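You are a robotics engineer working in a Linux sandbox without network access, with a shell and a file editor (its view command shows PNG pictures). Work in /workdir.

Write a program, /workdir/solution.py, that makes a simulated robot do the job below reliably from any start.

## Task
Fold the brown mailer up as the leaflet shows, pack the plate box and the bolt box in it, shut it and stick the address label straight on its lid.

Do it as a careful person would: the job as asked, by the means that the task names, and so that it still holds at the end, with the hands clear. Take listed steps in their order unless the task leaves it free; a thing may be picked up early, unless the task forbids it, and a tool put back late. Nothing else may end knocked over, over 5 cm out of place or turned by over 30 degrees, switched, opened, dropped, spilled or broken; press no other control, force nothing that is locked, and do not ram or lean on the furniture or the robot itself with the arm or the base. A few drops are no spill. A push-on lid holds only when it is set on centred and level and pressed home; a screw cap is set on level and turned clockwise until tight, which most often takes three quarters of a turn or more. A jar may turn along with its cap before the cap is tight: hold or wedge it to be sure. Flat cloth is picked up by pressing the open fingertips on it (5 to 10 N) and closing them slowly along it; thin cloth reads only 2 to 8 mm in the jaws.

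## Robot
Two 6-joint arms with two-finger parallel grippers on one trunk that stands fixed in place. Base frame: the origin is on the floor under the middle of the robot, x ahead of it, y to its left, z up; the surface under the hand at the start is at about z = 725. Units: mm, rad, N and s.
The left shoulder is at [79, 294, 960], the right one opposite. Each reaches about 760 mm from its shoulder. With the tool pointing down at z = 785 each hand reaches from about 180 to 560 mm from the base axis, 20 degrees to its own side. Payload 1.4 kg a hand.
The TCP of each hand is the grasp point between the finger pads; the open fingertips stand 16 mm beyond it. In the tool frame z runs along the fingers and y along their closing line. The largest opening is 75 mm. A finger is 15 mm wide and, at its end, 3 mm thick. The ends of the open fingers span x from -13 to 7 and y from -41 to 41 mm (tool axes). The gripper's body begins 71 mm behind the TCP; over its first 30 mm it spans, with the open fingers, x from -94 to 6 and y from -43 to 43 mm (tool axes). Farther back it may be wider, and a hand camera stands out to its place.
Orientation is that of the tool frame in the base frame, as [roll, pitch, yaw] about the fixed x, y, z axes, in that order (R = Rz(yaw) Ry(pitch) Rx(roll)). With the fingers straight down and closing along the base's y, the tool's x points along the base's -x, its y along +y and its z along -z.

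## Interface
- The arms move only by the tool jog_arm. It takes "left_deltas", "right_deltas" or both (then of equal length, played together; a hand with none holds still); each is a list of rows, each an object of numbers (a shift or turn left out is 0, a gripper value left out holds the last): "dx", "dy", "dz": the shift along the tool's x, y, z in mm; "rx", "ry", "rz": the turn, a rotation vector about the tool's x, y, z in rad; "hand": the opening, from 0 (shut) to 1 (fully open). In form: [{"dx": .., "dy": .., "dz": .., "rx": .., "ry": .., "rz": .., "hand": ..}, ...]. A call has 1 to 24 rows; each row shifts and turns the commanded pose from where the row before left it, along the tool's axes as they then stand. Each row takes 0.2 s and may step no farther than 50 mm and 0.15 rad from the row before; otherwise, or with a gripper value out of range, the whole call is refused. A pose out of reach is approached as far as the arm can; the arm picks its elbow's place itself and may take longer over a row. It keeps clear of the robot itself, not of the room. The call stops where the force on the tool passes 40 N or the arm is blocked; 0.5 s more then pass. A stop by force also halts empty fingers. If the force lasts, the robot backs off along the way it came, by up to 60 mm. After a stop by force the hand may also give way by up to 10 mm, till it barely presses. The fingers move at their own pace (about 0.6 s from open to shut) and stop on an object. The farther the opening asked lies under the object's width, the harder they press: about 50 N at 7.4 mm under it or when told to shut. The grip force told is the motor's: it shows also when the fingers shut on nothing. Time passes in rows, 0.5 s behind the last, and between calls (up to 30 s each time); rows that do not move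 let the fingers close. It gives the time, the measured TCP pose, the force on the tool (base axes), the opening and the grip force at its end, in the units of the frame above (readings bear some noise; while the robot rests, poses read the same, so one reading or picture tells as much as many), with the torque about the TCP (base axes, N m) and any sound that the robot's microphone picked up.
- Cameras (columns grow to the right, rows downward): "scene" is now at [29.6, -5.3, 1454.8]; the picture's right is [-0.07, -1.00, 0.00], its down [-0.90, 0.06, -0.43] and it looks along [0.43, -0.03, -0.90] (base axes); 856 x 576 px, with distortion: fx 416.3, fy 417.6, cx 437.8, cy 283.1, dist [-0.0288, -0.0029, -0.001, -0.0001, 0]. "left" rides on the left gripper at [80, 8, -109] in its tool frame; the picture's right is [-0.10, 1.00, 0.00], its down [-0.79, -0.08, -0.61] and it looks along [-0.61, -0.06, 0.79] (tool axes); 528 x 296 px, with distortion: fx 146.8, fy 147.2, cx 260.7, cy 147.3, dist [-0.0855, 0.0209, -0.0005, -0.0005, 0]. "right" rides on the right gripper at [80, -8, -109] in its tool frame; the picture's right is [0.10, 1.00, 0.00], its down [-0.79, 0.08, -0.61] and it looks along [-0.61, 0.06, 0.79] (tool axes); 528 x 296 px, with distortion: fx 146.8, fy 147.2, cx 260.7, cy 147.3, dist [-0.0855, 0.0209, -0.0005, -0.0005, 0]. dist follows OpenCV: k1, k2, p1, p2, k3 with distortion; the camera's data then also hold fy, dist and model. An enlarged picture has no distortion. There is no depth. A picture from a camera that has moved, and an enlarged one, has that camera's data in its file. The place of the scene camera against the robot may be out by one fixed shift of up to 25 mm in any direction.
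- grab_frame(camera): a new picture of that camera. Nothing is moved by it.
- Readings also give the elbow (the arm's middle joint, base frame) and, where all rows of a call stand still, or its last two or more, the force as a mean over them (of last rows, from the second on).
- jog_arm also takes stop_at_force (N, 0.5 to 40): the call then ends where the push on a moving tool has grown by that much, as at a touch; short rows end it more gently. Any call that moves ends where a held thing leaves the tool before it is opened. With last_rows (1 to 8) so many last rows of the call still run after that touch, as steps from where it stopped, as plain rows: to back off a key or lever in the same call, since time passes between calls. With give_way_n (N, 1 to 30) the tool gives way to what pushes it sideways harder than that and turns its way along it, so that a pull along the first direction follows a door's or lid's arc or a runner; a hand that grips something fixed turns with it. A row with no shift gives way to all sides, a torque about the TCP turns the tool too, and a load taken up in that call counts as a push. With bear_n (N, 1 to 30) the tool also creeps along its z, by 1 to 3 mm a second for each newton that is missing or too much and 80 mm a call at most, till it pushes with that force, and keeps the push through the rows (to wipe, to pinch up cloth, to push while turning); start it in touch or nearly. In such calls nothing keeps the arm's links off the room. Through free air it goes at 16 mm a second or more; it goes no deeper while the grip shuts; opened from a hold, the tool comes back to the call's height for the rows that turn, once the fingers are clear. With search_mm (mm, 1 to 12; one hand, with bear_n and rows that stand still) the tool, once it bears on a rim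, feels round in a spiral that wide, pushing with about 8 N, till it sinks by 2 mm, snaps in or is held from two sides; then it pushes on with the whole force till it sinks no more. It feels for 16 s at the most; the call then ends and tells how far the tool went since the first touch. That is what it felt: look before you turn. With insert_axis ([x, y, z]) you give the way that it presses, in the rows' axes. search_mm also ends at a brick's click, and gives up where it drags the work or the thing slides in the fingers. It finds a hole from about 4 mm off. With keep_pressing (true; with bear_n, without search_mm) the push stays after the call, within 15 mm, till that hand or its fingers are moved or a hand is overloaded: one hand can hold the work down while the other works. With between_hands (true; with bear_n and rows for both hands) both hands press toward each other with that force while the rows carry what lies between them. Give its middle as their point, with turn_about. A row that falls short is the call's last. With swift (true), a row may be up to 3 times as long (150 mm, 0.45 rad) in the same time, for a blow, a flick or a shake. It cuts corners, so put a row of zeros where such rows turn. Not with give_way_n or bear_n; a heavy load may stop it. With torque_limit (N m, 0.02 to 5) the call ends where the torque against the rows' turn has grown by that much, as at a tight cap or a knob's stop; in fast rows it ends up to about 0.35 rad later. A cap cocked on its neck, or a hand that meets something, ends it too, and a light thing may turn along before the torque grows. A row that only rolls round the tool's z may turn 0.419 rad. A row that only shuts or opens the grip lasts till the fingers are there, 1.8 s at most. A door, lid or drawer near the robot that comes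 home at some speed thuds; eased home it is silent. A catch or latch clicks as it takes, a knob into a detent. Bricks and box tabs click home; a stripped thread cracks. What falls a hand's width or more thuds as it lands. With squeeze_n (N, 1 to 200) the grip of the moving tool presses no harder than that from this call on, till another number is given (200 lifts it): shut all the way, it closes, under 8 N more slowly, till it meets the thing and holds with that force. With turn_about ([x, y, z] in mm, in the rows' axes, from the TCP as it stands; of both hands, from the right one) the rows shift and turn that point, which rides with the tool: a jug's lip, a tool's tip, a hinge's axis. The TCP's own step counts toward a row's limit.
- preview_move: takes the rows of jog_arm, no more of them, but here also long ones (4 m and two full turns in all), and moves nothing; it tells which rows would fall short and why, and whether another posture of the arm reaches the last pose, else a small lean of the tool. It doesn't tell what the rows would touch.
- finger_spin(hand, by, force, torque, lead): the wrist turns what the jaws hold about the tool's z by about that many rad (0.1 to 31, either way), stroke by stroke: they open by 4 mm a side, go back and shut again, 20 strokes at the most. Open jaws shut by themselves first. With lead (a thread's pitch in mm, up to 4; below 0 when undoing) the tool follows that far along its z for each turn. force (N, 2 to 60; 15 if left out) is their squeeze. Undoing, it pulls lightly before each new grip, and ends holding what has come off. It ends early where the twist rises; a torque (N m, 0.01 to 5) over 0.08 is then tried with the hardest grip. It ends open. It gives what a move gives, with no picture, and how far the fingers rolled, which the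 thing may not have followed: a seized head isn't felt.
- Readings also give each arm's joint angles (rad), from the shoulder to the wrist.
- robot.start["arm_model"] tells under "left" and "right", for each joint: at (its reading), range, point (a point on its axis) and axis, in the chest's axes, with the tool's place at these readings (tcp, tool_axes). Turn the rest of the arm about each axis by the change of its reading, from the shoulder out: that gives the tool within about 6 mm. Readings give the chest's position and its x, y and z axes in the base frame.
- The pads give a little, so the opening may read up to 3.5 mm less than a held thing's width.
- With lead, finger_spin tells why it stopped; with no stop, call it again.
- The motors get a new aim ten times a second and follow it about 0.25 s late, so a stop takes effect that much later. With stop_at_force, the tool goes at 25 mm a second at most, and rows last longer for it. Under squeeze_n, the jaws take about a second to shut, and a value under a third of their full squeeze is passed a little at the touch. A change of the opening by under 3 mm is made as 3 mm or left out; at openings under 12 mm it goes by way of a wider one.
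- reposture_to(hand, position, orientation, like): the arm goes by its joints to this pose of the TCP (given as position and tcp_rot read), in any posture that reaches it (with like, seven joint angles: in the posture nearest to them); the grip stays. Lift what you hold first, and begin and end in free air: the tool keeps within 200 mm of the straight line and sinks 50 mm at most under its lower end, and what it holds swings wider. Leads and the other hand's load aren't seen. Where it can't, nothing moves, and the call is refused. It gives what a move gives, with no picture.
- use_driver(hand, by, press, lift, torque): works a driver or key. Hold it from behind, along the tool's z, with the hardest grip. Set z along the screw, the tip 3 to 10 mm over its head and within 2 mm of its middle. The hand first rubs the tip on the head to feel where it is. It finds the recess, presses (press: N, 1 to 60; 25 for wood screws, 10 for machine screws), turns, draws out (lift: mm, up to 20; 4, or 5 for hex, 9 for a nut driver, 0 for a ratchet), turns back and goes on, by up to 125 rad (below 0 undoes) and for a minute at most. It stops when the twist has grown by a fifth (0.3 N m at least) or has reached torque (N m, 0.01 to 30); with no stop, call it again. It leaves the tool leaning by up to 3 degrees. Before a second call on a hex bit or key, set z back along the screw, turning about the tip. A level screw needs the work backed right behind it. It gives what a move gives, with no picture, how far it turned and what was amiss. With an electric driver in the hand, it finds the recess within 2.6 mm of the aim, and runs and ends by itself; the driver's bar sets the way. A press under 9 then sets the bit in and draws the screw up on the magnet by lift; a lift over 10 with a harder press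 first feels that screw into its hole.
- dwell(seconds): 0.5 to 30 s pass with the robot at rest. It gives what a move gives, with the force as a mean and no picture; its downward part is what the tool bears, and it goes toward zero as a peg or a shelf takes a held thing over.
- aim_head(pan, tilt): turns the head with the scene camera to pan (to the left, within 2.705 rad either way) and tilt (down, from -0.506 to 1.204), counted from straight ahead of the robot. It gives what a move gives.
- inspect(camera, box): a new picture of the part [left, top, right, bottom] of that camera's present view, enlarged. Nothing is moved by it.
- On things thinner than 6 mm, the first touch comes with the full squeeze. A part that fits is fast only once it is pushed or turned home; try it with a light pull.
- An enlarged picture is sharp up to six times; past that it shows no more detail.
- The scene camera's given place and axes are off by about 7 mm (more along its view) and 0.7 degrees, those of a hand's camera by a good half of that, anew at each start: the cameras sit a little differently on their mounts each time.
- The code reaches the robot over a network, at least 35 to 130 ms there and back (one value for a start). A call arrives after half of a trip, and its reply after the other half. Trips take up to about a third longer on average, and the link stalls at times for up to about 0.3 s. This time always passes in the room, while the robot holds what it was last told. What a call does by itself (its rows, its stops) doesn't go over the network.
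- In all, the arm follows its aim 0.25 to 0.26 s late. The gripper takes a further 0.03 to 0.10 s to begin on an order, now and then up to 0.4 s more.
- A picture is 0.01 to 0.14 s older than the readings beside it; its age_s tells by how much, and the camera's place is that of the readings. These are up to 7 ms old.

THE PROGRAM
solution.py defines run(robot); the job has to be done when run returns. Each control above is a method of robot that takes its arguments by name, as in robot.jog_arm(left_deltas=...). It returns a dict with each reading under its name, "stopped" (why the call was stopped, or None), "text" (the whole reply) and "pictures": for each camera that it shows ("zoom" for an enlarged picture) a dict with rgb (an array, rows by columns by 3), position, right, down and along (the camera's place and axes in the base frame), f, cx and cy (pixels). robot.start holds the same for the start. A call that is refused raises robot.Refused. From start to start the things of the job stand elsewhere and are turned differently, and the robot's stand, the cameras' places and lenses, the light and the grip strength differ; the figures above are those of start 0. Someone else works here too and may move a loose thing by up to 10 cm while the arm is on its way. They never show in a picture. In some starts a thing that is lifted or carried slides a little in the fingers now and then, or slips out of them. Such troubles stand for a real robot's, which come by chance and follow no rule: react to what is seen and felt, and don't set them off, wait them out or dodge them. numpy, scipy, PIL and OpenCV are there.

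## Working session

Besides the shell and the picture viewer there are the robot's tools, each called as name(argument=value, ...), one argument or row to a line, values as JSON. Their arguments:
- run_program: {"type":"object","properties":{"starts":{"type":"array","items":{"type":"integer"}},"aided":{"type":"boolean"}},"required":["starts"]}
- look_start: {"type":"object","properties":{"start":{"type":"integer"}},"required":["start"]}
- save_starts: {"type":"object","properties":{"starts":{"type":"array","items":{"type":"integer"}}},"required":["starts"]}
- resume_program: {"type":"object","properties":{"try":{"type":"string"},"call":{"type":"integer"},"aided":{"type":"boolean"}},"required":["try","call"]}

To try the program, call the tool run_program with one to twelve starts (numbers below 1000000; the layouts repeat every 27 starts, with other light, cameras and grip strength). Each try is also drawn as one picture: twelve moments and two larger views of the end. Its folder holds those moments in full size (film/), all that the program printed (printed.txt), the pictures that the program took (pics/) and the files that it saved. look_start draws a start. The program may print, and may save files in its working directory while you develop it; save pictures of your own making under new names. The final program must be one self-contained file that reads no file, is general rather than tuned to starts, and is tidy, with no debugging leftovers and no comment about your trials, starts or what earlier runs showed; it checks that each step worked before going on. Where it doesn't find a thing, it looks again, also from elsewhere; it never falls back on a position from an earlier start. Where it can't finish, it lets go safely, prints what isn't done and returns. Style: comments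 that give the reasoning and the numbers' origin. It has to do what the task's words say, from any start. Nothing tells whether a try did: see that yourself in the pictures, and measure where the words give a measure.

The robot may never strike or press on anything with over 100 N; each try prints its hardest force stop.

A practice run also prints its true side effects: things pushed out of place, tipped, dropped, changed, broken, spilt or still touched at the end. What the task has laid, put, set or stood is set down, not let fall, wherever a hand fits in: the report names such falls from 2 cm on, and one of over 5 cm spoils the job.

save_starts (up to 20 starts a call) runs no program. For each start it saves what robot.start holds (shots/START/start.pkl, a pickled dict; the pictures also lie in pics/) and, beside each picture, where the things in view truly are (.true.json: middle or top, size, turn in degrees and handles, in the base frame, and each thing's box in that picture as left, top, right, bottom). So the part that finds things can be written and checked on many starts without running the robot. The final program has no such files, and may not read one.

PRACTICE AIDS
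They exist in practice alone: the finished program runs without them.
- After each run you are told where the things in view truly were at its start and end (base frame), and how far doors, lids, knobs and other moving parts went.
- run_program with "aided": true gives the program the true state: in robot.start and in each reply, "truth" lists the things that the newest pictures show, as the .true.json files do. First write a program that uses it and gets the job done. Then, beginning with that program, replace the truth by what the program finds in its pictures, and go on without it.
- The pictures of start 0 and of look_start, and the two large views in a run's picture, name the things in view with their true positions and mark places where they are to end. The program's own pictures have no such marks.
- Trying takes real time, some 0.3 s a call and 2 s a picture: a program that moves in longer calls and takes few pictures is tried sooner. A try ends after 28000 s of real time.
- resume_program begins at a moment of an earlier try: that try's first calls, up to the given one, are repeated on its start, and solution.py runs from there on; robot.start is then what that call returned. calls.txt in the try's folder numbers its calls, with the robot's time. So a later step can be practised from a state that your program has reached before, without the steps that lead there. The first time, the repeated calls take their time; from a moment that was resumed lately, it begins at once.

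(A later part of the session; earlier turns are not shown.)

run_program(
  starts=[0,3,10,14,17,19,22,25],
  aided=true,
)

```text
start 0: the program ran to its end; ended at 634 s after 323 calls; force stops 0; side effects: none; picture: runs/115_start0/film.png
truly, at the start (base frame, mm): brown mailer middle [401.0, -50.0, 726.0], turned -55.0 degrees; plate box middle [487.0, 348.0, 735.0], turned 123.0 degrees; brown mailer inside top [404.0, -48.0, 728.0], turned -55.0 degrees; bolt box middle [306.0, 234.0, 734.0], turned -149.0 degrees; address label middle [451.0, -441.0, 800.0], turned -102.0 degrees; brown mailer right front ear middle [403.0, -211.0, 726.0], turned to -0.0 degrees (shut 90.0, open 0.0); brown mailer left back ear middle [399.0, 111.0, 726.0], turned to 0.0 degrees (shut 90.0, open 0.0); brown mailer left lid wing middle [483.0, 156.0, 726.0], turned to 0.0 degrees (shut 90.0, open 0.0); brown mailer right outer wall middle [482.0, -164.0, 726.0], turned to 0.0 degrees (shut 90.0, open 0.0); brown mailer front wall middle [326.0, -104.0, 726.0], turned to 0.0 degrees (shut 90.0, open 0.0); brown mailer right wall top middle [502.0, -193.0, 726.0], turned to 0.0 degrees (shut 90.0, open 0.0); brown mailer left inner wall middle [280.0, 121.0, 726.0], turned to 0.0 degrees (shut 90.0, open 0.0); brown mailer left wall top middle [300.0, 93.0, 726.0], turned to 0.0 degrees (shut 90.0, open 0.0); brown mailer left outer wall middle [320.0, 64.0, 726.0], turned to 0.0 degrees (shut 90.0, open 0.0); brown mailer right inner wall middle [522.0, -220.0, 726.0], turned to 0.0 degrees (shut 90.0, open 0.0); brown mailer right back ear middle [553.0, -105.0, 726.0], turned to 0.0 degrees (shut 90.0, open 0.0)
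truly, at the end (base frame, mm): brown mailer middle [397.0, -44.0, 726.0], turned -85.0 degrees; plate box middle [487.0, 348.0, 735.0], turned 123.0 degrees; brown mailer inside top [401.0, -44.0, 728.0], turned -85.0 degrees; bolt box middle [306.0, 234.0, 734.0], turned -149.0 degrees; address label middle [451.0, -441.0, 800.0], turned -102.0 degrees; label feeder middle [496.0, -451.0, 762.0], turned -102.0 degrees; brown mailer right inner wall middle [415.0, -252.0, 727.0], turned to -0.3 degrees (shut 90.0, open 0.0); brown mailer right front ear middle [317.0, -184.0, 727.0], turned to 0.0 degrees (shut 90.0, open 0.0); brown mailer right wall top middle [412.0, -218.0, 727.0], turned to 0.7 degrees (shut 90.0, open 0.0); brown mailer right outer wall middle [409.0, -183.0, 726.0], turned to -0.0 degrees (shut 90.0, open 0.0); brown mailer left inner wall middle [380.0, 163.0, 736.0], turned to 18.4 degrees (shut 90.0, open 0.0); brown mailer left wall top middle [383.0, 130.0, 727.0], turned to 0.1 degrees (shut 90.0, open 0.0); brown mailer right back ear middle [500.0, -168.0, 727.0], turned to 0.0 degrees (shut 90.0, open 0.0); brown mailer left outer wall middle [386.0, 96.0, 727.0], turned to 0.0 degrees (shut 90.0, open 0.0); brown mailer left front ear middle [295.0, 80.0, 727.0], turned to 0.0 degrees (shut 90.0, open 0.0); brown mailer front wall middle [305.0, -52.0, 727.0], turned to 0.0 degrees (shut 90.0, open 0.0)
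truly, parts that move: brown mailer right front ear turns from 90 (shut) to 0 (open) degrees: -0 at the start, -0 to -0 on the way, 0 at the end; brown mailer left back ear turns from 90 (shut) to 0 (open) degrees: 0 at the start, 0 to 0 on the way, 0 at the end; brown mailer left lid wing turns from 90 (shut) to 0 (open) degrees: 0 at the start, 0 to 0 on the way, 0 at the end; brown mailer right outer wall turns from 90 (shut) to 0 (open) degrees: 0 at the start, -0.1 to 0 on the way, -0 at the end; brown mailer front wall turns from 90 (shut) to 0 (open) degrees: 0 at the start, 0 to 0 on the way, 0 at the end; brown mailer right wall top turns from 90 (shut) to 0 (open) degrees: 0 at the start, -0.1 to 13.2 on the way, 0.7 at the end; brown mailer left inner wall turns from 90 (shut) to 0 (open) degrees: 0 at the start, -0.6 to 45.7 on the way, 18.4 at the end; brown mailer left wall top turns from 90 (shut) to 0 (open) degrees: 0 at the start, 0 to 13.1 on the way, 0.1 at the end

start 3: the program ran to its end; ended at 1553 s after 746 calls; force stops 0; side effects: none; picture: runs/115_start3/film.png
truly, at the start (base frame, mm): brown mailer middle [317.0, -15.0, 726.0], turned 141.0 degrees; plate box middle [342.0, 360.0, 735.0], turned -168.0 degrees; brown mailer inside top [314.0, -18.0, 728.0], turned 141.0 degrees; bolt box middle [545.0, 196.0, 734.0], turned 18.0 degrees; address label middle [314.0, -396.0, 800.0], turned -114.0 degrees; brown mailer left back ear middle [362.0, -169.0, 726.0], turned to 0.0 degrees (shut 90.0, open 0.0); brown mailer back wall middle [258.0, -87.0, 726.0], turned to -0.0 degrees (shut 90.0, open 0.0); brown mailer right front ear middle [272.0, 140.0, 726.0], turned to -0.0 degrees (shut 90.0, open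 0.0); brown mailer left lid wing middle [293.0, -234.0, 726.0], turned to 0.0 degrees (shut 90.0, open 0.0); brown mailer lid middle [200.0, -158.0, 726.0], turned to -0.0 degrees (shut 90.0, open 0.0); brown mailer front wall middle [375.0, 57.0, 726.0], turned to 0.0 degrees (shut 90.0, open 0.0); brown mailer left outer wall middle [425.0, -103.0, 726.0], turned to 0.0 degrees (shut 90.0, open 0.0); brown mailer right outer wall middle [208.0, 74.0, 726.0], turned to 0.0 degrees (shut 90.0, open 0.0); brown mailer left wall top middle [453.0, -125.0, 726.0], turned to 0.0 degrees (shut 90.0, open 0.0); brown mailer right wall top middle [181.0, 96.0, 726.0], turned to 0.0 degrees (shut 90.0, open 0.0); brown mailer right inner wall middle [155.0, 117.0, 726.0], turned to 0.0 degrees (shut 90.0, open 0.0)
truly, at the end (base frame, mm): brown mailer middle [409.0, 56.0, 726.0], turned -58.0 degrees; plate box middle [437.0, 80.0, 738.0], turned 121.0 degrees; brown mailer inside top [412.0, 58.0, 728.0], turned -58.0 degrees; bolt box middle [547.0, 227.0, 734.0], turned -33.0 degrees; address label middle [314.0, -396.0, 800.0], turned -114.0 degrees; label feeder middle [356.0, -414.0, 762.0], turned -114.0 degrees; brown mailer left lid wing middle [397.0, 190.0, 850.0], turned to 5.5 degrees (shut 90.0, open 0.0); leaflet middle [697.0, -353.0, 858.0], turned -83.0 degrees; brown mailer right wall top middle [464.0, -34.0, 789.0], turned to 92.2 degrees (shut 90.0, open 0.0); brown mailer right outer wall middle [466.0, -36.0, 758.0], turned to 89.6 degrees (shut 90.0, open 0.0); brown mailer right inner wall middle [462.0, -30.0, 758.0], turned to 87.2 degrees (shut 90.0, open 0.0)
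truly, parts that move: brown mailer left back ear turns from 90 (shut) to 0 (open) degrees: 0 at the start, -3.2 to 153.3 on the way, 89.5 at the end; brown mailer back wall turns from 90 (shut) to 0 (open) degrees: -0 at the start, -0 to 90 on the way, 90 at the end; brown mailer right front ear turns from 90 (shut) to 0 (open) degrees: -0 at the start, -1.1 to 161.7 on the way, 89.6 at the end; brown mailer left lid wing turns from 90 (shut) to 0 (open) degrees: 0 at the start, -11.2 to 58.2 on the way, 5.5 at the end; brown mailer lid turns from 90 (shut) to 0 (open) degrees: -0 at the start, -0.4 to 4.3 on the way, 0.1 at the end; brown mailer front wall turns from 90 (shut) to 0 (open) degrees: 0 at the start, -0.1 to 134.6 on the way, 91.2 at the end; brown mailer left outer wall turns from 90 (shut) to 0 (open) degrees: 0 at the start, -0.1 to 91.1 on the way, 89.6 at the end; brown mailer right outer wall turns from 90 (shut) to 0 (open) degrees: 0 at the start, -0.1 to 90.5 on the way, 89.6 at the end

start 10: the program ran to its end; ended at 1657 s after 779 calls; force stops 0; side effects: none; picture: runs/115_start10/film.png
truly, at the start (base frame, mm): brown mailer middle [394.0, 21.0, 726.0], turned -90.0 degrees; plate box middle [336.0, 366.0, 735.0], turned -179.0 degrees; brown mailer inside top [398.0, 21.0, 728.0], turned -90.0 degrees; bolt box middle [536.0, 351.0, 734.0], turned 176.0 degrees; address label middle [570.0, -256.0, 800.0], turned -124.0 degrees; brown mailer left inner wall middle [394.0, 230.0, 726.0], turned to 0.0 degrees (shut 90.0, open 0.0); brown mailer left wall top middle [394.0, 196.0, 726.0], turned to 0.0 degrees (shut 90.0, open 0.0); brown mailer left outer wall middle [394.0, 161.0, 726.0], turned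 to 0.0 degrees (shut 90.0, open 0.0); brown mailer right front ear middle [302.0, -111.0, 726.0], turned to -0.0 degrees (shut 90.0, open 0.0); brown mailer front wall middle [301.0, 21.0, 726.0], turned to 0.0 degrees (shut 90.0, open 0.0); brown mailer left front ear middle [302.0, 153.0, 726.0], turned to -0.0 degrees (shut 90.0, open 0.0); brown mailer left back ear middle [486.0, 153.0, 726.0], turned to 0.0 degrees (shut 90.0, open 0.0); brown mailer right outer wall middle [394.0, -119.0, 726.0], turned to 0.0 degrees (shut 90.0, open 0.0); brown mailer right wall top middle [393.0, -154.0, 726.0], turned to 0.0 degrees (shut 90.0, open 0.0); brown mailer right inner wall middle [393.0, -188.0, 726.0], turned to 0.0 degrees (shut 90.0, open 0.0); brown mailer right back ear middle [485.0, -112.0, 726.0], turned to 0.0 degrees (shut 90.0, open 0.0)
truly, at the end (base frame, mm): brown mailer middle [415.0, -55.0, 726.0], turned -70.0 degrees; plate box middle [445.0, -32.0, 738.0], turned 110.0 degrees; bolt box middle [404.0, -75.0, 737.0], turned 110.0 degrees; address label middle [414.0, -59.0, 789.0], turned -71.0 degrees; brown mailer right front ear middle [417.0, -166.0, 757.0], turned to 89.5 degrees (shut 90.0, open 0.0); brown mailer right wall top middle [450.0, -154.0, 790.0], turned to 83.8 degrees (shut 90.0, open 0.0); brown mailer right outer wall middle [451.0, -157.0, 758.0], turned to 89.6 degrees (shut 90.0, open 0.0); brown mailer right lid wing middle [447.0, -147.0, 764.0], turned to 89.1 degrees (shut 90.0, open 0.0); brown mailer right inner wall middle [448.0, -151.0, 759.0], turned to 95.5 degrees (shut 90.0, open 0.0); label feeder middle [608.0, -281.0, 762.0], turned -124.0 degrees; brown mailer front wall middle [356.0, -76.0,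 758.0], turned to 89.2 degrees (shut 90.0, open 0.0); brown mailer tuck flap middle [359.0, -75.0, 757.0], turned to 88.6 degrees (shut 90.0, open 0.0); brown mailer left wall top middle [379.0, 44.0, 790.0], turned to 89.3 degrees (shut 90.0, open 0.0); brown mailer lid middle [415.0, -55.0, 787.0], turned to 91.0 degrees (shut 90.0, open 0.0); brown mailer left outer wall middle [378.0, 47.0, 758.0], turned to 89.6 degrees (shut 90.0, open 0.0); brown mailer left inner wall middle [381.0, 40.0, 759.0], turned to 90.1 degrees (shut 90.0, open 0.0)
truly, parts that move: brown mailer left inner wall turns from 90 (shut) to 0 (open) degrees: 0 at the start, -0.6 to 126.1 on the way, 90.1 at the end; brown mailer left wall top turns from 90 (shut) to 0 (open) degrees: 0 at the start, 0 to 90 on the way, 89.3 at the end; brown mailer left outer wall turns from 90 (shut) to 0 (open) degrees: 0 at the start, -0.8 to 91.1 on the way, 89.6 at the end; brown mailer right front ear turns from 90 (shut) to 0 (open) degrees: -0 at the start, -3.2 to 157.7 on the way, 89.5 at the end; brown mailer front wall turns from 90 (shut) to 0 (open) degrees: 0 at the start, 0 to 134.8 on the way, 89.2 at the end; brown mailer left front ear turns from 90 (shut) to 0 (open) degrees: -0 at the start, -1.4 to 155.5 on the way, 89.5 at the end; brown mailer left back ear turns from 90 (shut) to 0 (open) degrees: 0 at the start, -4.4 to 160.1 on the way, 89.6 at the end; brown mailer right outer wall turns from 90 (shut) to 0 (open) degrees: 0 at the start, 0 to 90.5 on the way, 89.6 at the end

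start 14: the program ran to its end; ended at 1416 s after 703 calls; force stops 0; side effects: none; picture: runs/115_start14/film.png
truly, at the start (base frame, mm): brown mailer middle [375.0, 160.0, 726.0], turned -98.0 degrees; plate box middle [307.0, 452.0, 735.0], turned 3.0 degrees; brown mailer inside top [379.0, 160.0, 728.0], turned -98.0 degrees; bolt box middle [545.0, 425.0, 734.0], turned 74.0 degrees; address label middle [398.0, -221.0, 800.0], turned -76.0 degrees; brown mailer right front ear middle [264.0, 43.0, 726.0], turned to -0.0 degrees (shut 90.0, open 0.0); brown mailer right wall top middle [349.0, -13.0, 726.0], turned to 0.0 degrees (shut 90.0, open 0.0); brown mailer right outer wall middle [354.0, 22.0, 726.0], turned to 0.0 degrees (shut 90.0, open 0.0); brown mailer right inner wall middle [344.0, -46.0, 726.0], turned to 0.0 degrees (shut 90.0, open 0.0); brown mailer left front ear middle [303.0, 305.0, 726.0], turned to -0.0 degrees (shut 90.0, open 0.0); brown mailer front wall middle [283.0, 174.0, 726.0], turned to 0.0 degrees (shut 90.0, open 0.0); brown mailer right back ear middle [446.0, 16.0, 726.0], turned to 0.0 degrees (shut 90.0, open 0.0); brown mailer left outer wall middle [395.0, 299.0, 726.0], turned to 0.0 degrees (shut 90.0, open 0.0); brown mailer left wall top middle [400.0, 333.0, 726.0], turned to 0.0 degrees (shut 90.0, open 0.0); brown mailer left inner wall middle [406.0, 367.0, 726.0], turned to 0.0 degrees (shut 90.0, open 0.0); brown mailer back wall middle [467.0, 147.0, 726.0], turned to -0.0 degrees (shut 90.0, open 0.0)
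truly, at the end (base frame, mm): brown mailer middle [389.0, 142.0, 727.0], turned -83.0 degrees; plate box middle [307.0, 452.0, 735.0], turned 3.0 degrees; brown mailer inside top [393.0, 143.0, 728.0], turned -83.0 degrees; bolt box middle [545.0, 425.0, 734.0], turned 74.0 degrees; address label middle [398.0, -221.0, 800.0], turned -76.0 degrees; brown mailer left front ear middle [306.0, 266.0, 756.0], turned to -0.2 degrees (shut 90.0, open 0.0); brown mailer left inner wall middle [365.0, 349.0, 734.0], turned to 14.4 degrees (shut 90.0, open 0.0); brown mailer left wall top middle [368.0, 316.0, 727.0], turned to 0.1 degrees (shut 90.0, open 0.0); brown mailer left outer wall middle [372.0, 282.0, 727.0], turned to 0.0 degrees (shut 90.0, open 0.0); brown mailer left back ear middle [464.0, 285.0, 727.0], turned to 0.1 degrees (shut 90.0, open 0.0); label feeder middle [442.0, -210.0, 762.0], turned -76.0 degrees; brown mailer front wall middle [321.0, 135.0, 757.0], turned to 78.3 degrees (shut 90.0, open 0.0); brown mailer left lid wing middle [559.0, 282.0, 736.0], turned to 23.8 degrees (shut 90.0, open 0.0); brown mailer back wall middle [481.0, 153.0, 727.0], turned to -0.0 degrees (shut 90.0, open 0.0); brown mailer right inner wall middle [413.0, -65.0, 733.0], turned to 12.3 degrees (shut 90.0, open 0.0); brown mailer lid middle [572.0, 164.0, 727.0], turned to 0.0 degrees (shut 90.0, open 0.0)
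truly, parts that move: brown mailer right front ear turns from 90 (shut) to 0 (open) degrees: -0 at the start, -0.3 to -0 on the way, -0.2 at the end; brown mailer right wall top turns from 90 (shut) to 0 (open) degrees: 0 at the start, -0.1 to 13.2 on the way, 0.3 at the end; brown mailer right outer wall turns from 90 (shut) to 0 (open) degrees: 0 at the start, -0.1 to 0.2 on the way, -0 at the end; brown mailer right inner wall turns from 90 (shut) to 0 (open) degrees: 0 at the start, -0.3 to 36.7 on the way, 12.3 at the end; brown mailer left front ear turns from 90 (shut) to 0 (open) degrees: -0 at the start, -0.2 to -0 on the way, -0.2 at the end; brown mailer front wall turns from 90 (shut) to 0 (open) degrees: 0 at the start, 0 to 133.6 on the way, 78.3 at the end; brown mailer right back ear turns from 90 (shut) to 0 (open) degrees: 0 at the start, 0 to 0.2 on the way, 0.2 at the end; brown mailer left outer wall turns from 90 (shut) to 0 (open) degrees: 0 at the start, -0.1 to 0 on the way, 0 at the end

start 17: the program ran to its end; ended at 1279 s after 615 calls; force stops 0; side effects: none; picture: runs/115_start17/film.png
truly, at the start (base frame, mm): brown mailer middle [379.0, 53.0, 726.0], turned -71.0 degrees; plate box middle [469.0, 461.0, 735.0], turned -67.0 degrees; brown mailer inside top [382.0, 54.0, 728.0], turned -71.0 degrees; bolt box middle [589.0, 329.0, 734.0], turned -70.0 degrees; address label middle [538.0, -384.0, 800.0], turned -126.0 degrees; brown mailer front wall middle [291.0, 23.0, 726.0], turned to 0.0 degrees (shut 90.0, open 0.0); brown mailer right front ear middle [335.0, -102.0, 726.0], turned to -0.0 degrees (shut 90.0, open 0.0); brown mailer right outer wall middle [424.0, -80.0, 726.0], turned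 to 0.0 degrees (shut 90.0, open 0.0); brown mailer right wall top middle [435.0, -113.0, 726.0], turned to 0.0 degrees (shut 90.0, open 0.0); brown mailer left front ear middle [249.0, 148.0, 726.0], turned to -0.0 degrees (shut 90.0, open 0.0); brown mailer right inner wall middle [446.0, -145.0, 726.0], turned to 0.0 degrees (shut 90.0, open 0.0); brown mailer back wall middle [467.0, 83.0, 726.0], turned to -0.0 degrees (shut 90.0, open 0.0); brown mailer left outer wall middle [333.0, 185.0, 726.0], turned to 0.0 degrees (shut 90.0, open 0.0); brown mailer right back ear middle [508.0, -43.0, 726.0], turned to 0.0 degrees (shut 90.0, open 0.0); brown mailer left wall top middle [322.0, 218.0, 726.0], turned to 0.0 degrees (shut 90.0, open 0.0); brown mailer left back ear middle [422.0, 208.0, 726.0], turned to 0.0 degrees (shut 90.0, open 0.0)
truly, at the end (base frame, mm): brown mailer middle [435.0, -11.0, 726.0], turned -72.0 degrees; plate box middle [469.0, 461.0, 735.0], turned -67.0 degrees; brown mailer inside top [439.0, -10.0, 728.0], turned -72.0 degrees; bolt box middle [589.0, 329.0, 734.0], turned -70.0 degrees; address label middle [538.0, -384.0, 800.0], turned -126.0 degrees; brown mailer right front ear middle [415.0, -157.0, 757.0], turned to -1.4 degrees (shut 90.0, open 0.0); brown mailer left lid wing middle [454.0, 120.0, 851.0], turned to 17.6 degrees (shut 90.0, open 0.0); label feeder middle [574.0, -411.0, 762.0], turned -126.0 degrees; brown mailer right inner wall middle [500.0, -210.0, 727.0], turned to 0.0 degrees (shut 90.0, open 0.0); brown mailer right wall top middle [489.0, -177.0, 727.0], turned to 0.0 degrees (shut 90.0, open 0.0); brown mailer left wall top middle [402.0, 89.0, 789.0], turned to 91.8 degrees (shut 90.0, open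 0.0); brown mailer right lid wing middle [534.0, -105.0, 850.0], turned to 0.9 degrees (shut 90.0, open 0.0); brown mailer right outer wall middle [478.0, -144.0, 727.0], turned to 0.4 degrees (shut 90.0, open 0.0); brown mailer left outer wall middle [401.0, 92.0, 758.0], turned to 89.6 degrees (shut 90.0, open 0.0); brown mailer left back ear middle [435.0, 100.0, 758.0], turned to 89.5 degrees (shut 90.0, open 0.0); brown mailer left front ear middle [369.0, 78.0, 758.0], turned to 89.5 degrees (shut 90.0, open 0.0)
truly, parts that move: brown mailer front wall turns from 90 (shut) to 0 (open) degrees: 0 at the start, 0 to 134.3 on the way, 87.3 at the end; brown mailer right front ear turns from 90 (shut) to 0 (open) degrees: -0 at the start, -4.2 to -0 on the way, -1.4 at the end; brown mailer right outer wall turns from 90 (shut) to 0 (open) degrees: 0 at the start, -0.1 to 2 on the way, 0.4 at the end; brown mailer right wall top turns from 90 (shut) to 0 (open) degrees: 0 at the start, -0.2 to 12.4 on the way, 0 at the end; brown mailer left front ear turns from 90 (shut) to 0 (open) degrees: -0 at the start, -0.7 to 154.5 on the way, 89.5 at the end; brown mailer right inner wall turns from 90 (shut) to 0 (open) degrees: 0 at the start, -0.5 to 14.2 on the way, 0 at the end; brown mailer back wall turns from 90 (shut) to 0 (open) degrees: -0 at the start, -0 to 88.3 on the way, 88.3 at the end; brown mailer left outer wall turns from 90 (shut) to 0 (open) degrees: 0 at the start, -0.1 to 92.3 on the way, 89.6 at the end

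start 19: the program ran to its end; ended at 1244 s after 591 calls; force stops 2, the hardest at 41 N; side effects: none; picture: runs/115_start19/film.png
truly, at the start (base frame, mm): brown mailer middle [404.0, -72.0, 726.0], turned -84.0 degrees; plate box middle [614.0, 245.0, 735.0], turned 79.0 degrees; brown mailer inside top [408.0, -72.0, 728.0], turned -84.0 degrees; bolt box middle [399.0, 259.0, 734.0], turned 28.0 degrees; address label middle [604.0, -408.0, 800.0], turned -93.0 degrees; brown mailer left inner wall middle [383.0, 136.0, 726.0], turned to 0.0 degrees (shut 90.0, open 0.0); brown mailer left wall top middle [386.0, 102.0, 726.0], turned to 0.0 degrees (shut 90.0, open 0.0); brown mailer left outer wall middle [390.0, 67.0, 726.0], turned to 0.0 degrees (shut 90.0, open 0.0); brown mailer left front ear middle [299.0, 50.0, 726.0], turned to -0.0 degrees (shut 90.0, open 0.0); brown mailer left back ear middle [482.0, 69.0, 726.0], turned to 0.0 degrees (shut 90.0, open 0.0); brown mailer front wall middle [312.0, -82.0, 726.0], turned to 0.0 degrees (shut 90.0, open 0.0); brown mailer right front ear middle [327.0, -213.0, 726.0], turned to -0.0 degrees (shut 90.0, open 0.0); brown mailer right outer wall middle [419.0, -211.0, 726.0], turned to 0.0 degrees (shut 90.0, open 0.0); brown mailer left lid wing middle [576.0, 67.0, 726.0], turned to 0.0 degrees (shut 90.0, open 0.0); brown mailer right wall top middle [422.0, -246.0, 726.0], turned to 0.0 degrees (shut 90.0, open 0.0); brown mailer back wall middle [497.0, -63.0, 726.0], turned to -0.0 degrees (shut 90.0, open 0.0)
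truly, at the end (base frame, mm): brown mailer middle [413.0, -141.0, 726.0], turned -90.0 degrees; plate box middle [614.0, 245.0, 735.0], turned 79.0 degrees; brown mailer inside top [417.0, -141.0, 728.0], turned -90.0 degrees; bolt box middle [399.0, 259.0, 734.0], turned 28.0 degrees; address label middle [604.0, -408.0, 800.0], turned -93.0 degrees; brown mailer right lid wing middle [478.0, -261.0, 850.0], turned to -0.8 degrees (shut 90.0, open 0.0); brown mailer right wall top middle [414.0, -246.0, 789.0], turned to 90.8 degrees (shut 90.0, open 0.0); brown mailer right front ear middle [379.0, -246.0, 757.0], turned to 89.5 degrees (shut 90.0, open 0.0); brown mailer right outer wall middle [414.0, -250.0, 758.0], turned to 89.6 degrees (shut 90.0, open 0.0); brown mailer right inner wall middle [414.0, -243.0, 758.0], turned to 88.6 degrees (shut 90.0, open 0.0); brown mailer right back ear middle [448.0, -246.0, 757.0], turned to 89.5 degrees (shut 90.0, open 0.0); brown mailer tuck flap middle [479.0, -141.0, 937.0], turned to 0.0 degrees (shut 90.0, open 0.0); brown mailer lid middle [477.0, -141.0, 849.0], turned to -0.8 degrees (shut 90.0, open 0.0); brown mailer front wall middle [351.0, -141.0, 758.0], turned to 89.3 degrees (shut 90.0, open 0.0); brown mailer back wall middle [475.0, -141.0, 758.0], turned to 89.3 degrees (shut 90.0, open 0.0); label feeder middle [649.0, -410.0, 762.0], turned -93.0 degrees
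truly, parts that move: brown mailer left inner wall turns from 90 (shut) to 0 (open) degrees: 0 at the start, -0.5 to 124.8 on the way, 91.1 at the end; brown mailer left wall top turns from 90 (shut) to 0 (open) degrees: 0 at the start, 0 to 89.8 on the way, 88.3 at the end; brown mailer left outer wall turns from 90 (shut) to 0 (open) degrees: 0 at the start, -0.1 to 90.9 on the way, 89.6 at the end; brown mailer left front ear turns from 90 (shut) to 0 (open) degrees: -0 at the start, -0.3 to 149.6 on the way, 89.5 at the end; brown mailer left back ear turns from 90 (shut) to 0 (open) degrees: 0 at the start, -4.5 to 157.8 on the way, 89.5 at the end; brown mailer front wall turns from 90 (shut) to 0 (open) degrees: 0 at the start, 0 to 134 on the way, 89.3 at the end; brown mailer right front ear turns from 90 (shut) to 0 (open) degrees: -0 at the start, -0.3 to 155.9 on the way, 89.5 at the end; brown mailer right outer wall turns from 90 (shut) to 0 (open) degrees: 0 at the start, -0.1 to 90.4 on the way, 89.6 at the end

start 22: the program ran to its end; ended at 1127 s after 542 calls; force stops 1, the hardest at 40 N; side effects: none; picture: runs/115_start22/film.png
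truly, at the start (base frame, mm): brown mailer middle [382.0, -15.0, 726.0], turned -69.0 degrees; plate box middle [450.0, 444.0, 735.0], turned 128.0 degrees; brown mailer inside top [386.0, -14.0, 728.0], turned -69.0 degrees; bolt box middle [610.0, 383.0, 734.0], turned 145.0 degrees; address label middle [369.0, -329.0, 800.0], turned -83.0 degrees; brown mailer front wall middle [295.0, -48.0, 726.0], turned to 0.0 degrees (shut 90.0, open 0.0); brown mailer right front ear middle [343.0, -172.0, 726.0], turned to -0.0 degrees (shut 90.0, open 0.0); brown mailer right outer wall middle [432.0, -146.0, 726.0], turned to 0.0 degrees (shut 90.0, open 0.0); brown mailer right wall top middle [444.0, -179.0, 726.0], turned to 0.0 degrees (shut 90.0, open 0.0); brown mailer right inner wall middle [456.0, -211.0, 726.0], turned to 0.0 degrees (shut 90.0, open 0.0); brown mailer back wall middle [469.0, 18.0, 726.0], turned to -0.0 degrees (shut 90.0, open 0.0); brown mailer right back ear middle [515.0, -107.0, 726.0], turned to 0.0 degrees (shut 90.0, open 0.0); brown mailer left front ear middle [249.0, 76.0, 726.0], turned to -0.0 degrees (shut 90.0, open 0.0); brown mailer left outer wall middle [332.0, 115.0, 726.0], turned to 0.0 degrees (shut 90.0, open 0.0); label feeder middle [414.0, -324.0, 762.0], turned -83.0 degrees; brown mailer left wall top middle [320.0, 148.0, 726.0], turned to 0.0 degrees (shut 90.0, open 0.0)
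truly, at the end (base frame, mm): brown mailer middle [432.0, 76.0, 726.0], turned -78.0 degrees; plate box middle [450.0, 444.0, 735.0], turned 128.0 degrees; brown mailer inside top [436.0, 77.0, 728.0], turned -78.0 degrees; bolt box middle [610.0, 383.0, 734.0], turned 145.0 degrees; address label middle [369.0, -329.0, 800.0], turned -83.0 degrees; label feeder middle [414.0, -324.0, 762.0], turned -83.0 degrees; brown mailer left inner wall middle [397.0, 239.0, 775.0], turned to 82.6 degrees (shut 90.0, open 0.0); brown mailer left wall top middle [396.0, 245.0, 744.0], turned to 10.1 degrees (shut 90.0, open 0.0); brown mailer left lid wing middle [522.0, 218.0, 837.0], turned to 1.4 degrees (shut 90.0, open 0.0); brown mailer left front ear middle [371.0, 172.0, 761.0], turned to 85.4 degrees (shut 90.0, open 0.0); brown mailer left outer wall middle [403.0, 212.0, 734.0], turned to 14.3 degrees (shut 90.0, open 0.0); brown mailer left back ear middle [459.0, 193.0, 766.0], turned to 82.4 degrees (shut 90.0, open 0.0); brown mailer front wall middle [366.0, 62.0, 757.0], turned to 79.6 degrees (shut 90.0, open 0.0); brown mailer right inner wall middle [475.0, -128.0, 735.0], turned to 14.0 degrees (shut 90.0, open 0.0); brown mailer lid middle [547.0, 100.0, 836.0], turned to 0.2 degrees (shut 90.0, open 0.0); brown mailer right front ear middle [393.0, -68.0, 756.0], turned to -1.3 degrees (shut 90.0, open 0.0)
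truly, parts that move: brown mailer front wall turns from 90 (shut) to 0 (open) degrees: 0 at the start, 0 to 134.9 on the way, 79.6 at the end; brown mailer right front ear turns from 90 (shut) to 0 (open) degrees: -0 at the start, -1.4 to -0 on the way, -1.3 at the end; brown mailer right outer wall turns from 90 (shut) to 0 (open) degrees: 0 at the start, -0.1 to 1.1 on the way, 0.3 at the end; brown mailer right wall top turns from 90 (shut) to 0 (open) degrees: 0 at the start, -0.1 to 11 on the way, 0.2 at the end; brown mailer right inner wall turns from 90 (shut) to 0 (open) degrees: 0 at the start, -0.4 to 39.3 on the way, 14 at the end; brown mailer back wall turns from 90 (shut) to 0 (open) degrees: -0 at the start, -0 to 86.5 on the way, 62.5 at the end; brown mailer right back ear turns from 90 (shut) to 0 (open) degrees: 0 at the start, -4.1 to 0 on the way, -1 at the end; brown mailer left front ear turns from 90 (shut) to 0 (open) degrees: -0 at the start, -1.4 to 156 on the way, 85.4 at the end

start 25: the program ran to its end; ended at 1561 s after 756 calls; force stops 0; side effects: none; picture: runs/115_start25/film.png
truly, at the start (base frame, mm): brown mailer middle [445.0, 136.0, 726.0], turned -92.0 degrees; plate box middle [441.0, 571.0, 735.0], turned -131.0 degrees; brown mailer inside top [449.0, 136.0, 728.0], turned -92.0 degrees; bolt box middle [590.0, 327.0, 734.0], turned -3.0 degrees; address label middle [565.0, -279.0, 800.0], turned -70.0 degrees; brown mailer left front ear middle [358.0, 272.0, 726.0], turned to -0.0 degrees (shut 90.0, open 0.0); brown mailer right front ear middle [348.0, 7.0, 726.0], turned to -0.0 degrees (shut 90.0, open 0.0); brown mailer front wall middle [352.0, 139.0, 726.0], turned to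 0.0 degrees (shut 90.0, open 0.0); brown mailer left outer wall middle [450.0, 276.0, 726.0], turned to 0.0 degrees (shut 90.0, open 0.0); brown mailer left wall top middle [451.0, 311.0, 726.0], turned to 0.0 degrees (shut 90.0, open 0.0); brown mailer right outer wall middle [439.0, -4.0, 726.0], turned to 0.0 degrees (shut 90.0, open 0.0); brown mailer right wall top middle [438.0, -39.0, 726.0], turned to 0.0 degrees (shut 90.0, open 0.0); brown mailer left inner wall middle [452.0, 345.0, 726.0], turned to 0.0 degrees (shut 90.0, open 0.0); brown mailer right inner wall middle [437.0, -73.0, 726.0], turned to 0.0 degrees (shut 90.0, open 0.0); brown mailer left back ear middle [541.0, 265.0, 726.0], turned to 0.0 degrees (shut 90.0, open 0.0); brown mailer right back ear middle [531.0, 0.0, 726.0], turned to 0.0 degrees (shut 90.0, open 0.0)
truly, at the end (base frame, mm): brown mailer middle [412.0, 26.0, 726.0], turned -63.0 degrees; plate box middle [442.0, 49.0, 738.0], turned -63.0 degrees; bolt box middle [405.0, 5.0, 737.0], turned -63.0 degrees; address label middle [565.0, -279.0, 800.0], turned -70.0 degrees; brown mailer left wall top middle [364.0, 120.0, 790.0], turned to 90.0 degrees (shut 90.0, open 0.0); brown mailer left outer wall middle [363.0, 123.0, 758.0], turned to 89.6 degrees (shut 90.0, open 0.0); brown mailer left inner wall middle [366.0, 116.0, 758.0], turned to 89.3 degrees (shut 90.0, open 0.0); brown mailer left lid wing middle [368.0, 113.0, 764.0], turned to 89.1 degrees (shut 90.0, open 0.0); brown mailer left front ear middle [334.0, 104.0, 757.0], turned to 89.5 degrees (shut 90.0, open 0.0); label feeder middle [607.0, -263.0, 762.0], turned -70.0 degrees; brown mailer right front ear middle [430.0, -83.0, 757.0], turned to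 89.5 degrees (shut 90.0, open 0.0); brown mailer right wall top middle [461.0, -67.0, 790.0], turned to 81.3 degrees (shut 90.0, open 0.0); brown mailer right outer wall middle [462.0, -70.0, 758.0], turned to 89.6 degrees (shut 90.0, open 0.0); brown mailer right inner wall middle [459.0, -64.0, 760.0], turned to 98.0 degrees (shut 90.0, open 0.0); brown mailer right lid wing middle [457.0, -60.0, 764.0], turned to 89.1 degrees (shut 90.0, open 0.0); brown mailer lid middle [413.0, 26.0, 787.0], turned to 91.0 degrees (shut 90.0, open 0.0)
truly, parts that move: brown mailer left front ear turns from 90 (shut) to 0 (open) degrees: -0 at the start, -0.3 to 153.2 on the way, 89.5 at the end; brown mailer right front ear turns from 90 (shut) to 0 (open) degrees: -0 at the start, -0.3 to 156.8 on the way, 89.5 at the end; brown mailer front wall turns from 90 (shut) to 0 (open) degrees: 0 at the start, 0 to 132.7 on the way, 89.2 at the end; brown mailer left outer wall turns from 90 (shut) to 0 (open) degrees: 0 at the start, -1 to 91.7 on the way, 89.6 at the end; brown mailer left wall top turns from 90 (shut) to 0 (open) degrees: 0 at the start, 0 to 91.7 on the way, 90 at the end; brown mailer right outer wall turns from 90 (shut) to 0 (open) degrees: 0 at the start, -0.1 to 90.6 on the way, 89.6 at the end; brown mailer right wall top turns from 90 (shut) to 0 (open) degrees: 0 at the start, 0 to 82.7 on the way, 81.3 at the end; brown mailer left inner wall turns from 90 (shut) to 0 (open) degrees: 0 at the start, -0.6 to 123.5 on the way, 89.3 at the end
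```

```bash
cd /workdir; cat S; for s in 0 3 10 14 17 19 22 25; do echo "--- $s"; grep -E "RETRY|BLOCKED|CRASH|END|stopped" runs/115_start$s/log.txt | cut -c1-170 | head -14; done
```

```text
#!/usr/bin/env python3
# ./S 107 : short summary of all runs with that number
import sys,glob,re
for d in sorted(glob.glob(f'/workdir/runs/{sys.argv[1]}_*'),key=lambda d:int(d.split('start')[-1])):
    try: L=open(d+'/log.txt').read().split('\n')
    except Exception: print(d,'no log'); continue
    out=[]; step=''
    for l in L:
        l=re.sub(r' +',' ',l.replace('. ',' ').replace('.]',']')).strip()
        if l.startswith('=='):
            step=' '.join(l.split()[1:6])
            if 'RETRY' in l: out.append('R:'+l[3:-6])
        elif 'BLOCKED' in l: out.append(f'B@{step.split(" ")[0]}:'+l.split(': ',1)[-1][:60] if ': ' in l else l)
        elif l.startswith(('CRASH','END')): out.append(l[:150])
        elif l.startswith('SNAP') and ('done' in l or 'crash' in l): out.append(re.sub(r'[LR](be|fe|inner|outer|top)=(8[4-9]|9[0-6]) ','',l)[:260])
        elif re.search('thud|crack|fell',l): out.append(l[:80])
    print(d.split('/')[-1],'|',' ; '.join(out))
--- 0
== 248s left side come off the RETRY
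== 313s left side come off the RETRY
== 443s right side come off th RETRY
== 506s right side come off th RETRY
== 570s right side come off th RETRY
CRASH GiveUp('the right side does not come off the table') run:2665 fold_walls:2398 ensure:2361
END real 808s cpu 54s sim 633s calls 323
--- 3
== 570s front wall come off th RETRY
1184s stopped in row 6 (left hand): the arm was blocked; the commanded pose is now the measured one
   BLOCKED the left side wall is not locked: stopped in row 6 (left hand): the arm was blocked; the commanded pose is now the measured one
== 1197s left side wall locked RETRY
1231s stopped in row 9 (left hand): the held thing left the tool; the commanded pose is now the measured one
1361s stopped in row 4 (right hand): the held thing left the tool; the commanded pose is now the measured one
1366s stopped in row 5 (right hand): the held thing left the tool; the commanded pose is now the measured one
1385s stopped in row 4 (right hand): the held thing left the tool; the commanded pose is now the measured one
   BLOCKED the plate box is not packed: the mailer has been moved
== 1459s plate box packed RETRY
CRASH GiveUp('the bolt box is not to be seen') run:2667 pack_boxes:2430 ensure:2364 <lambda>:2430 pack:2123 pick:2056 survey:2001
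END real 2127s cpu 159s sim 1552s calls 746
--- 10
== 183s left side come off the RETRY
== 313s right side come off th RETRY
363s stopped in row 11 (right hand): the held thing left the tool; the commanded pose is now the measured one
1081s stopped in row 4 (right hand): the held thing left the tool; the commanded pose is now the measured one
   BLOCKED the plate box is not packed: the mailer has been moved
== 1151s plate box packed RETRY
1174s stopped in row 3 (left hand): the held thing left the tool; the commanded pose is now the measured one
   BLOCKED the plate box is not packed: the box is not between the fingers
== 1185s plate box packed RETRY
END real 2403s cpu 181s sim 1655s calls 779
--- 14
   BLOCKED the back wall does not stand: there is no room
== 763s back wall stand RETRY
   BLOCKED the back wall does not stand: there is no room
== 981s back wall stand RETRY
   BLOCKED the back wall does not stand: there is no room
== 1199s back wall stand RETRY
   BLOCKED the back wall does not stand: there is no room
CRASH GiveUp('the back wall does not stand') run:2665 fold_walls:2408 ensure:2361
END real 1573s cpu 117s sim 1413s calls 703
--- 17
== 291s right side come off th RETRY
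1026s heard: click, click stopped in row 5 (left hand): the arm was blocked; the commanded pose is now the measured one
   BLOCKED the left side wall is not locked: stopped in row 5 (left hand): the arm was blocked; the commanded pose is now the measured one
== 1040s left side wall locked RETRY
1096s stopped in row 6 (left hand): the held thing left the tool; the commanded pose is now the measured one
1107s stopped in row 5 (left hand): the arm was blocked; the commanded pose is now the measured one
   BLOCKED the left side wall is not locked: stopped in row 5 (left hand): the arm was blocked; the commanded pose is now the measured one
== 1121s left side wall locked RETRY
1184s stopped in row 5 (left hand): the arm was blocked; the commanded pose is now the measured one
   BLOCKED the left side wall is not locked: stopped in row 5 (left hand): the arm was blocked; the commanded pose is now the measured one
== 1197s left side wall locked RETRY
1252s stopped in row 5 (left hand): the held thing left the tool; the commanded pose is now the measured one
1263s stopped in row 5 (left hand): the arm was blocked; the commanded pose is now the measured one
   BLOCKED the left side wall is not locked: stopped in row 5 (left hand): the arm was blocked; the commanded pose is now the measured one
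--- 19
== 187s left side come off the RETRY
407s stopped in row 9 (left hand): the held thing left the tool; the commanded pose is now the measured one
488s stopped in row 9 (left hand): the arm was blocked (hand on something outside); the commanded pose is now the measured one
   BLOCKED the front wall does not stand: stopped in row 9 (left hand): the arm was blocked (hand on something outside); the commanded pose is now the measured one
== 501s front wall stand RETRY
1076s stopped in row 4 (right hand): the held thing left the tool; the commanded pose is now the measured one
1081s stopped in row 4 (right hand): the held thing left the tool; the commanded pose is now the measured one
1102s stopped in row 6 (right hand): the held thing left the tool; the commanded pose is now the measured one
== 1120s right side wall locked RETRY
1149s stopped in row 5 (right hand): the force on the tool passed its limit at 41 N (the readings are from after the stop); the commanded pose is now the measured one
   BLOCKED the right side wall is not locked: stopped in row 5 (right hand): the force on the tool passed its limit at 41 N (the readings are from after the stop); the co
== 1157s right side wall locked RETRY
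1197s stopped in row 3 (right hand): the force on the tool passed its limit at 41 N (the readings are from after the stop); the commanded pose is now the measured one
   BLOCKED the right side wall is not locked: stopped in row 3 (right hand): the force on the tool passed its limit at 41 N (the readings are from after the stop); the co
--- 22
== 386s front wall come off th RETRY
442s stopped in row 9 (right hand): the force on the tool passed its limit at 40 N (the readings are from after the stop); the commanded pose is now the measured one
   BLOCKED the front wall does not come off the table: stopped in row 9 (right hand): the force on the tool passed its limit at 40 N (the readings are from after the stop
   BLOCKED the left side wall is not locked: the side wall is not between the fingers
== 943s left side wall locked RETRY
   BLOCKED the left side wall is not locked: the side wall is not between the fingers
== 1002s left side wall locked RETRY
   BLOCKED the left side wall is not locked: the side wall is not between the fingers
== 1061s left side wall locked RETRY
   BLOCKED the left side wall is not locked: the side wall is not between the fingers
CRASH GiveUp('the left side wall is not locked') run:2666 fold_side:2424 ensure:2361
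END real 1431s cpu 107s sim 1125s calls 542
--- 25
864s stopped in row 9 (left hand): the held thing left the tool; the commanded pose is now the measured one
998s stopped in row 8 (right hand): the held thing left the tool; the commanded pose is now the measured one
999s stopped in row 2 (right hand): the held thing left the tool; the commanded pose is now the measured one
1017s stopped in row 5 (right hand): the held thing left the tool; the commanded pose is now the measured one
   BLOCKED the plate box is not packed: the mailer has been moved
== 1100s plate box packed RETRY
   BLOCKED arrange: the mailer is out of reach
   BLOCKED arrange: the mailer is out of reach
   BLOCKED arrange: the mailer is out of reach
   BLOCKED arrange: the mailer is out of reach
   BLOCKED arrange: the mailer is out of reach
   BLOCKED arrange: the mailer is out of reach
   BLOCKED arrange: the mailer is out of reach
   BLOCKED the label is not on the lid: there is no room
```

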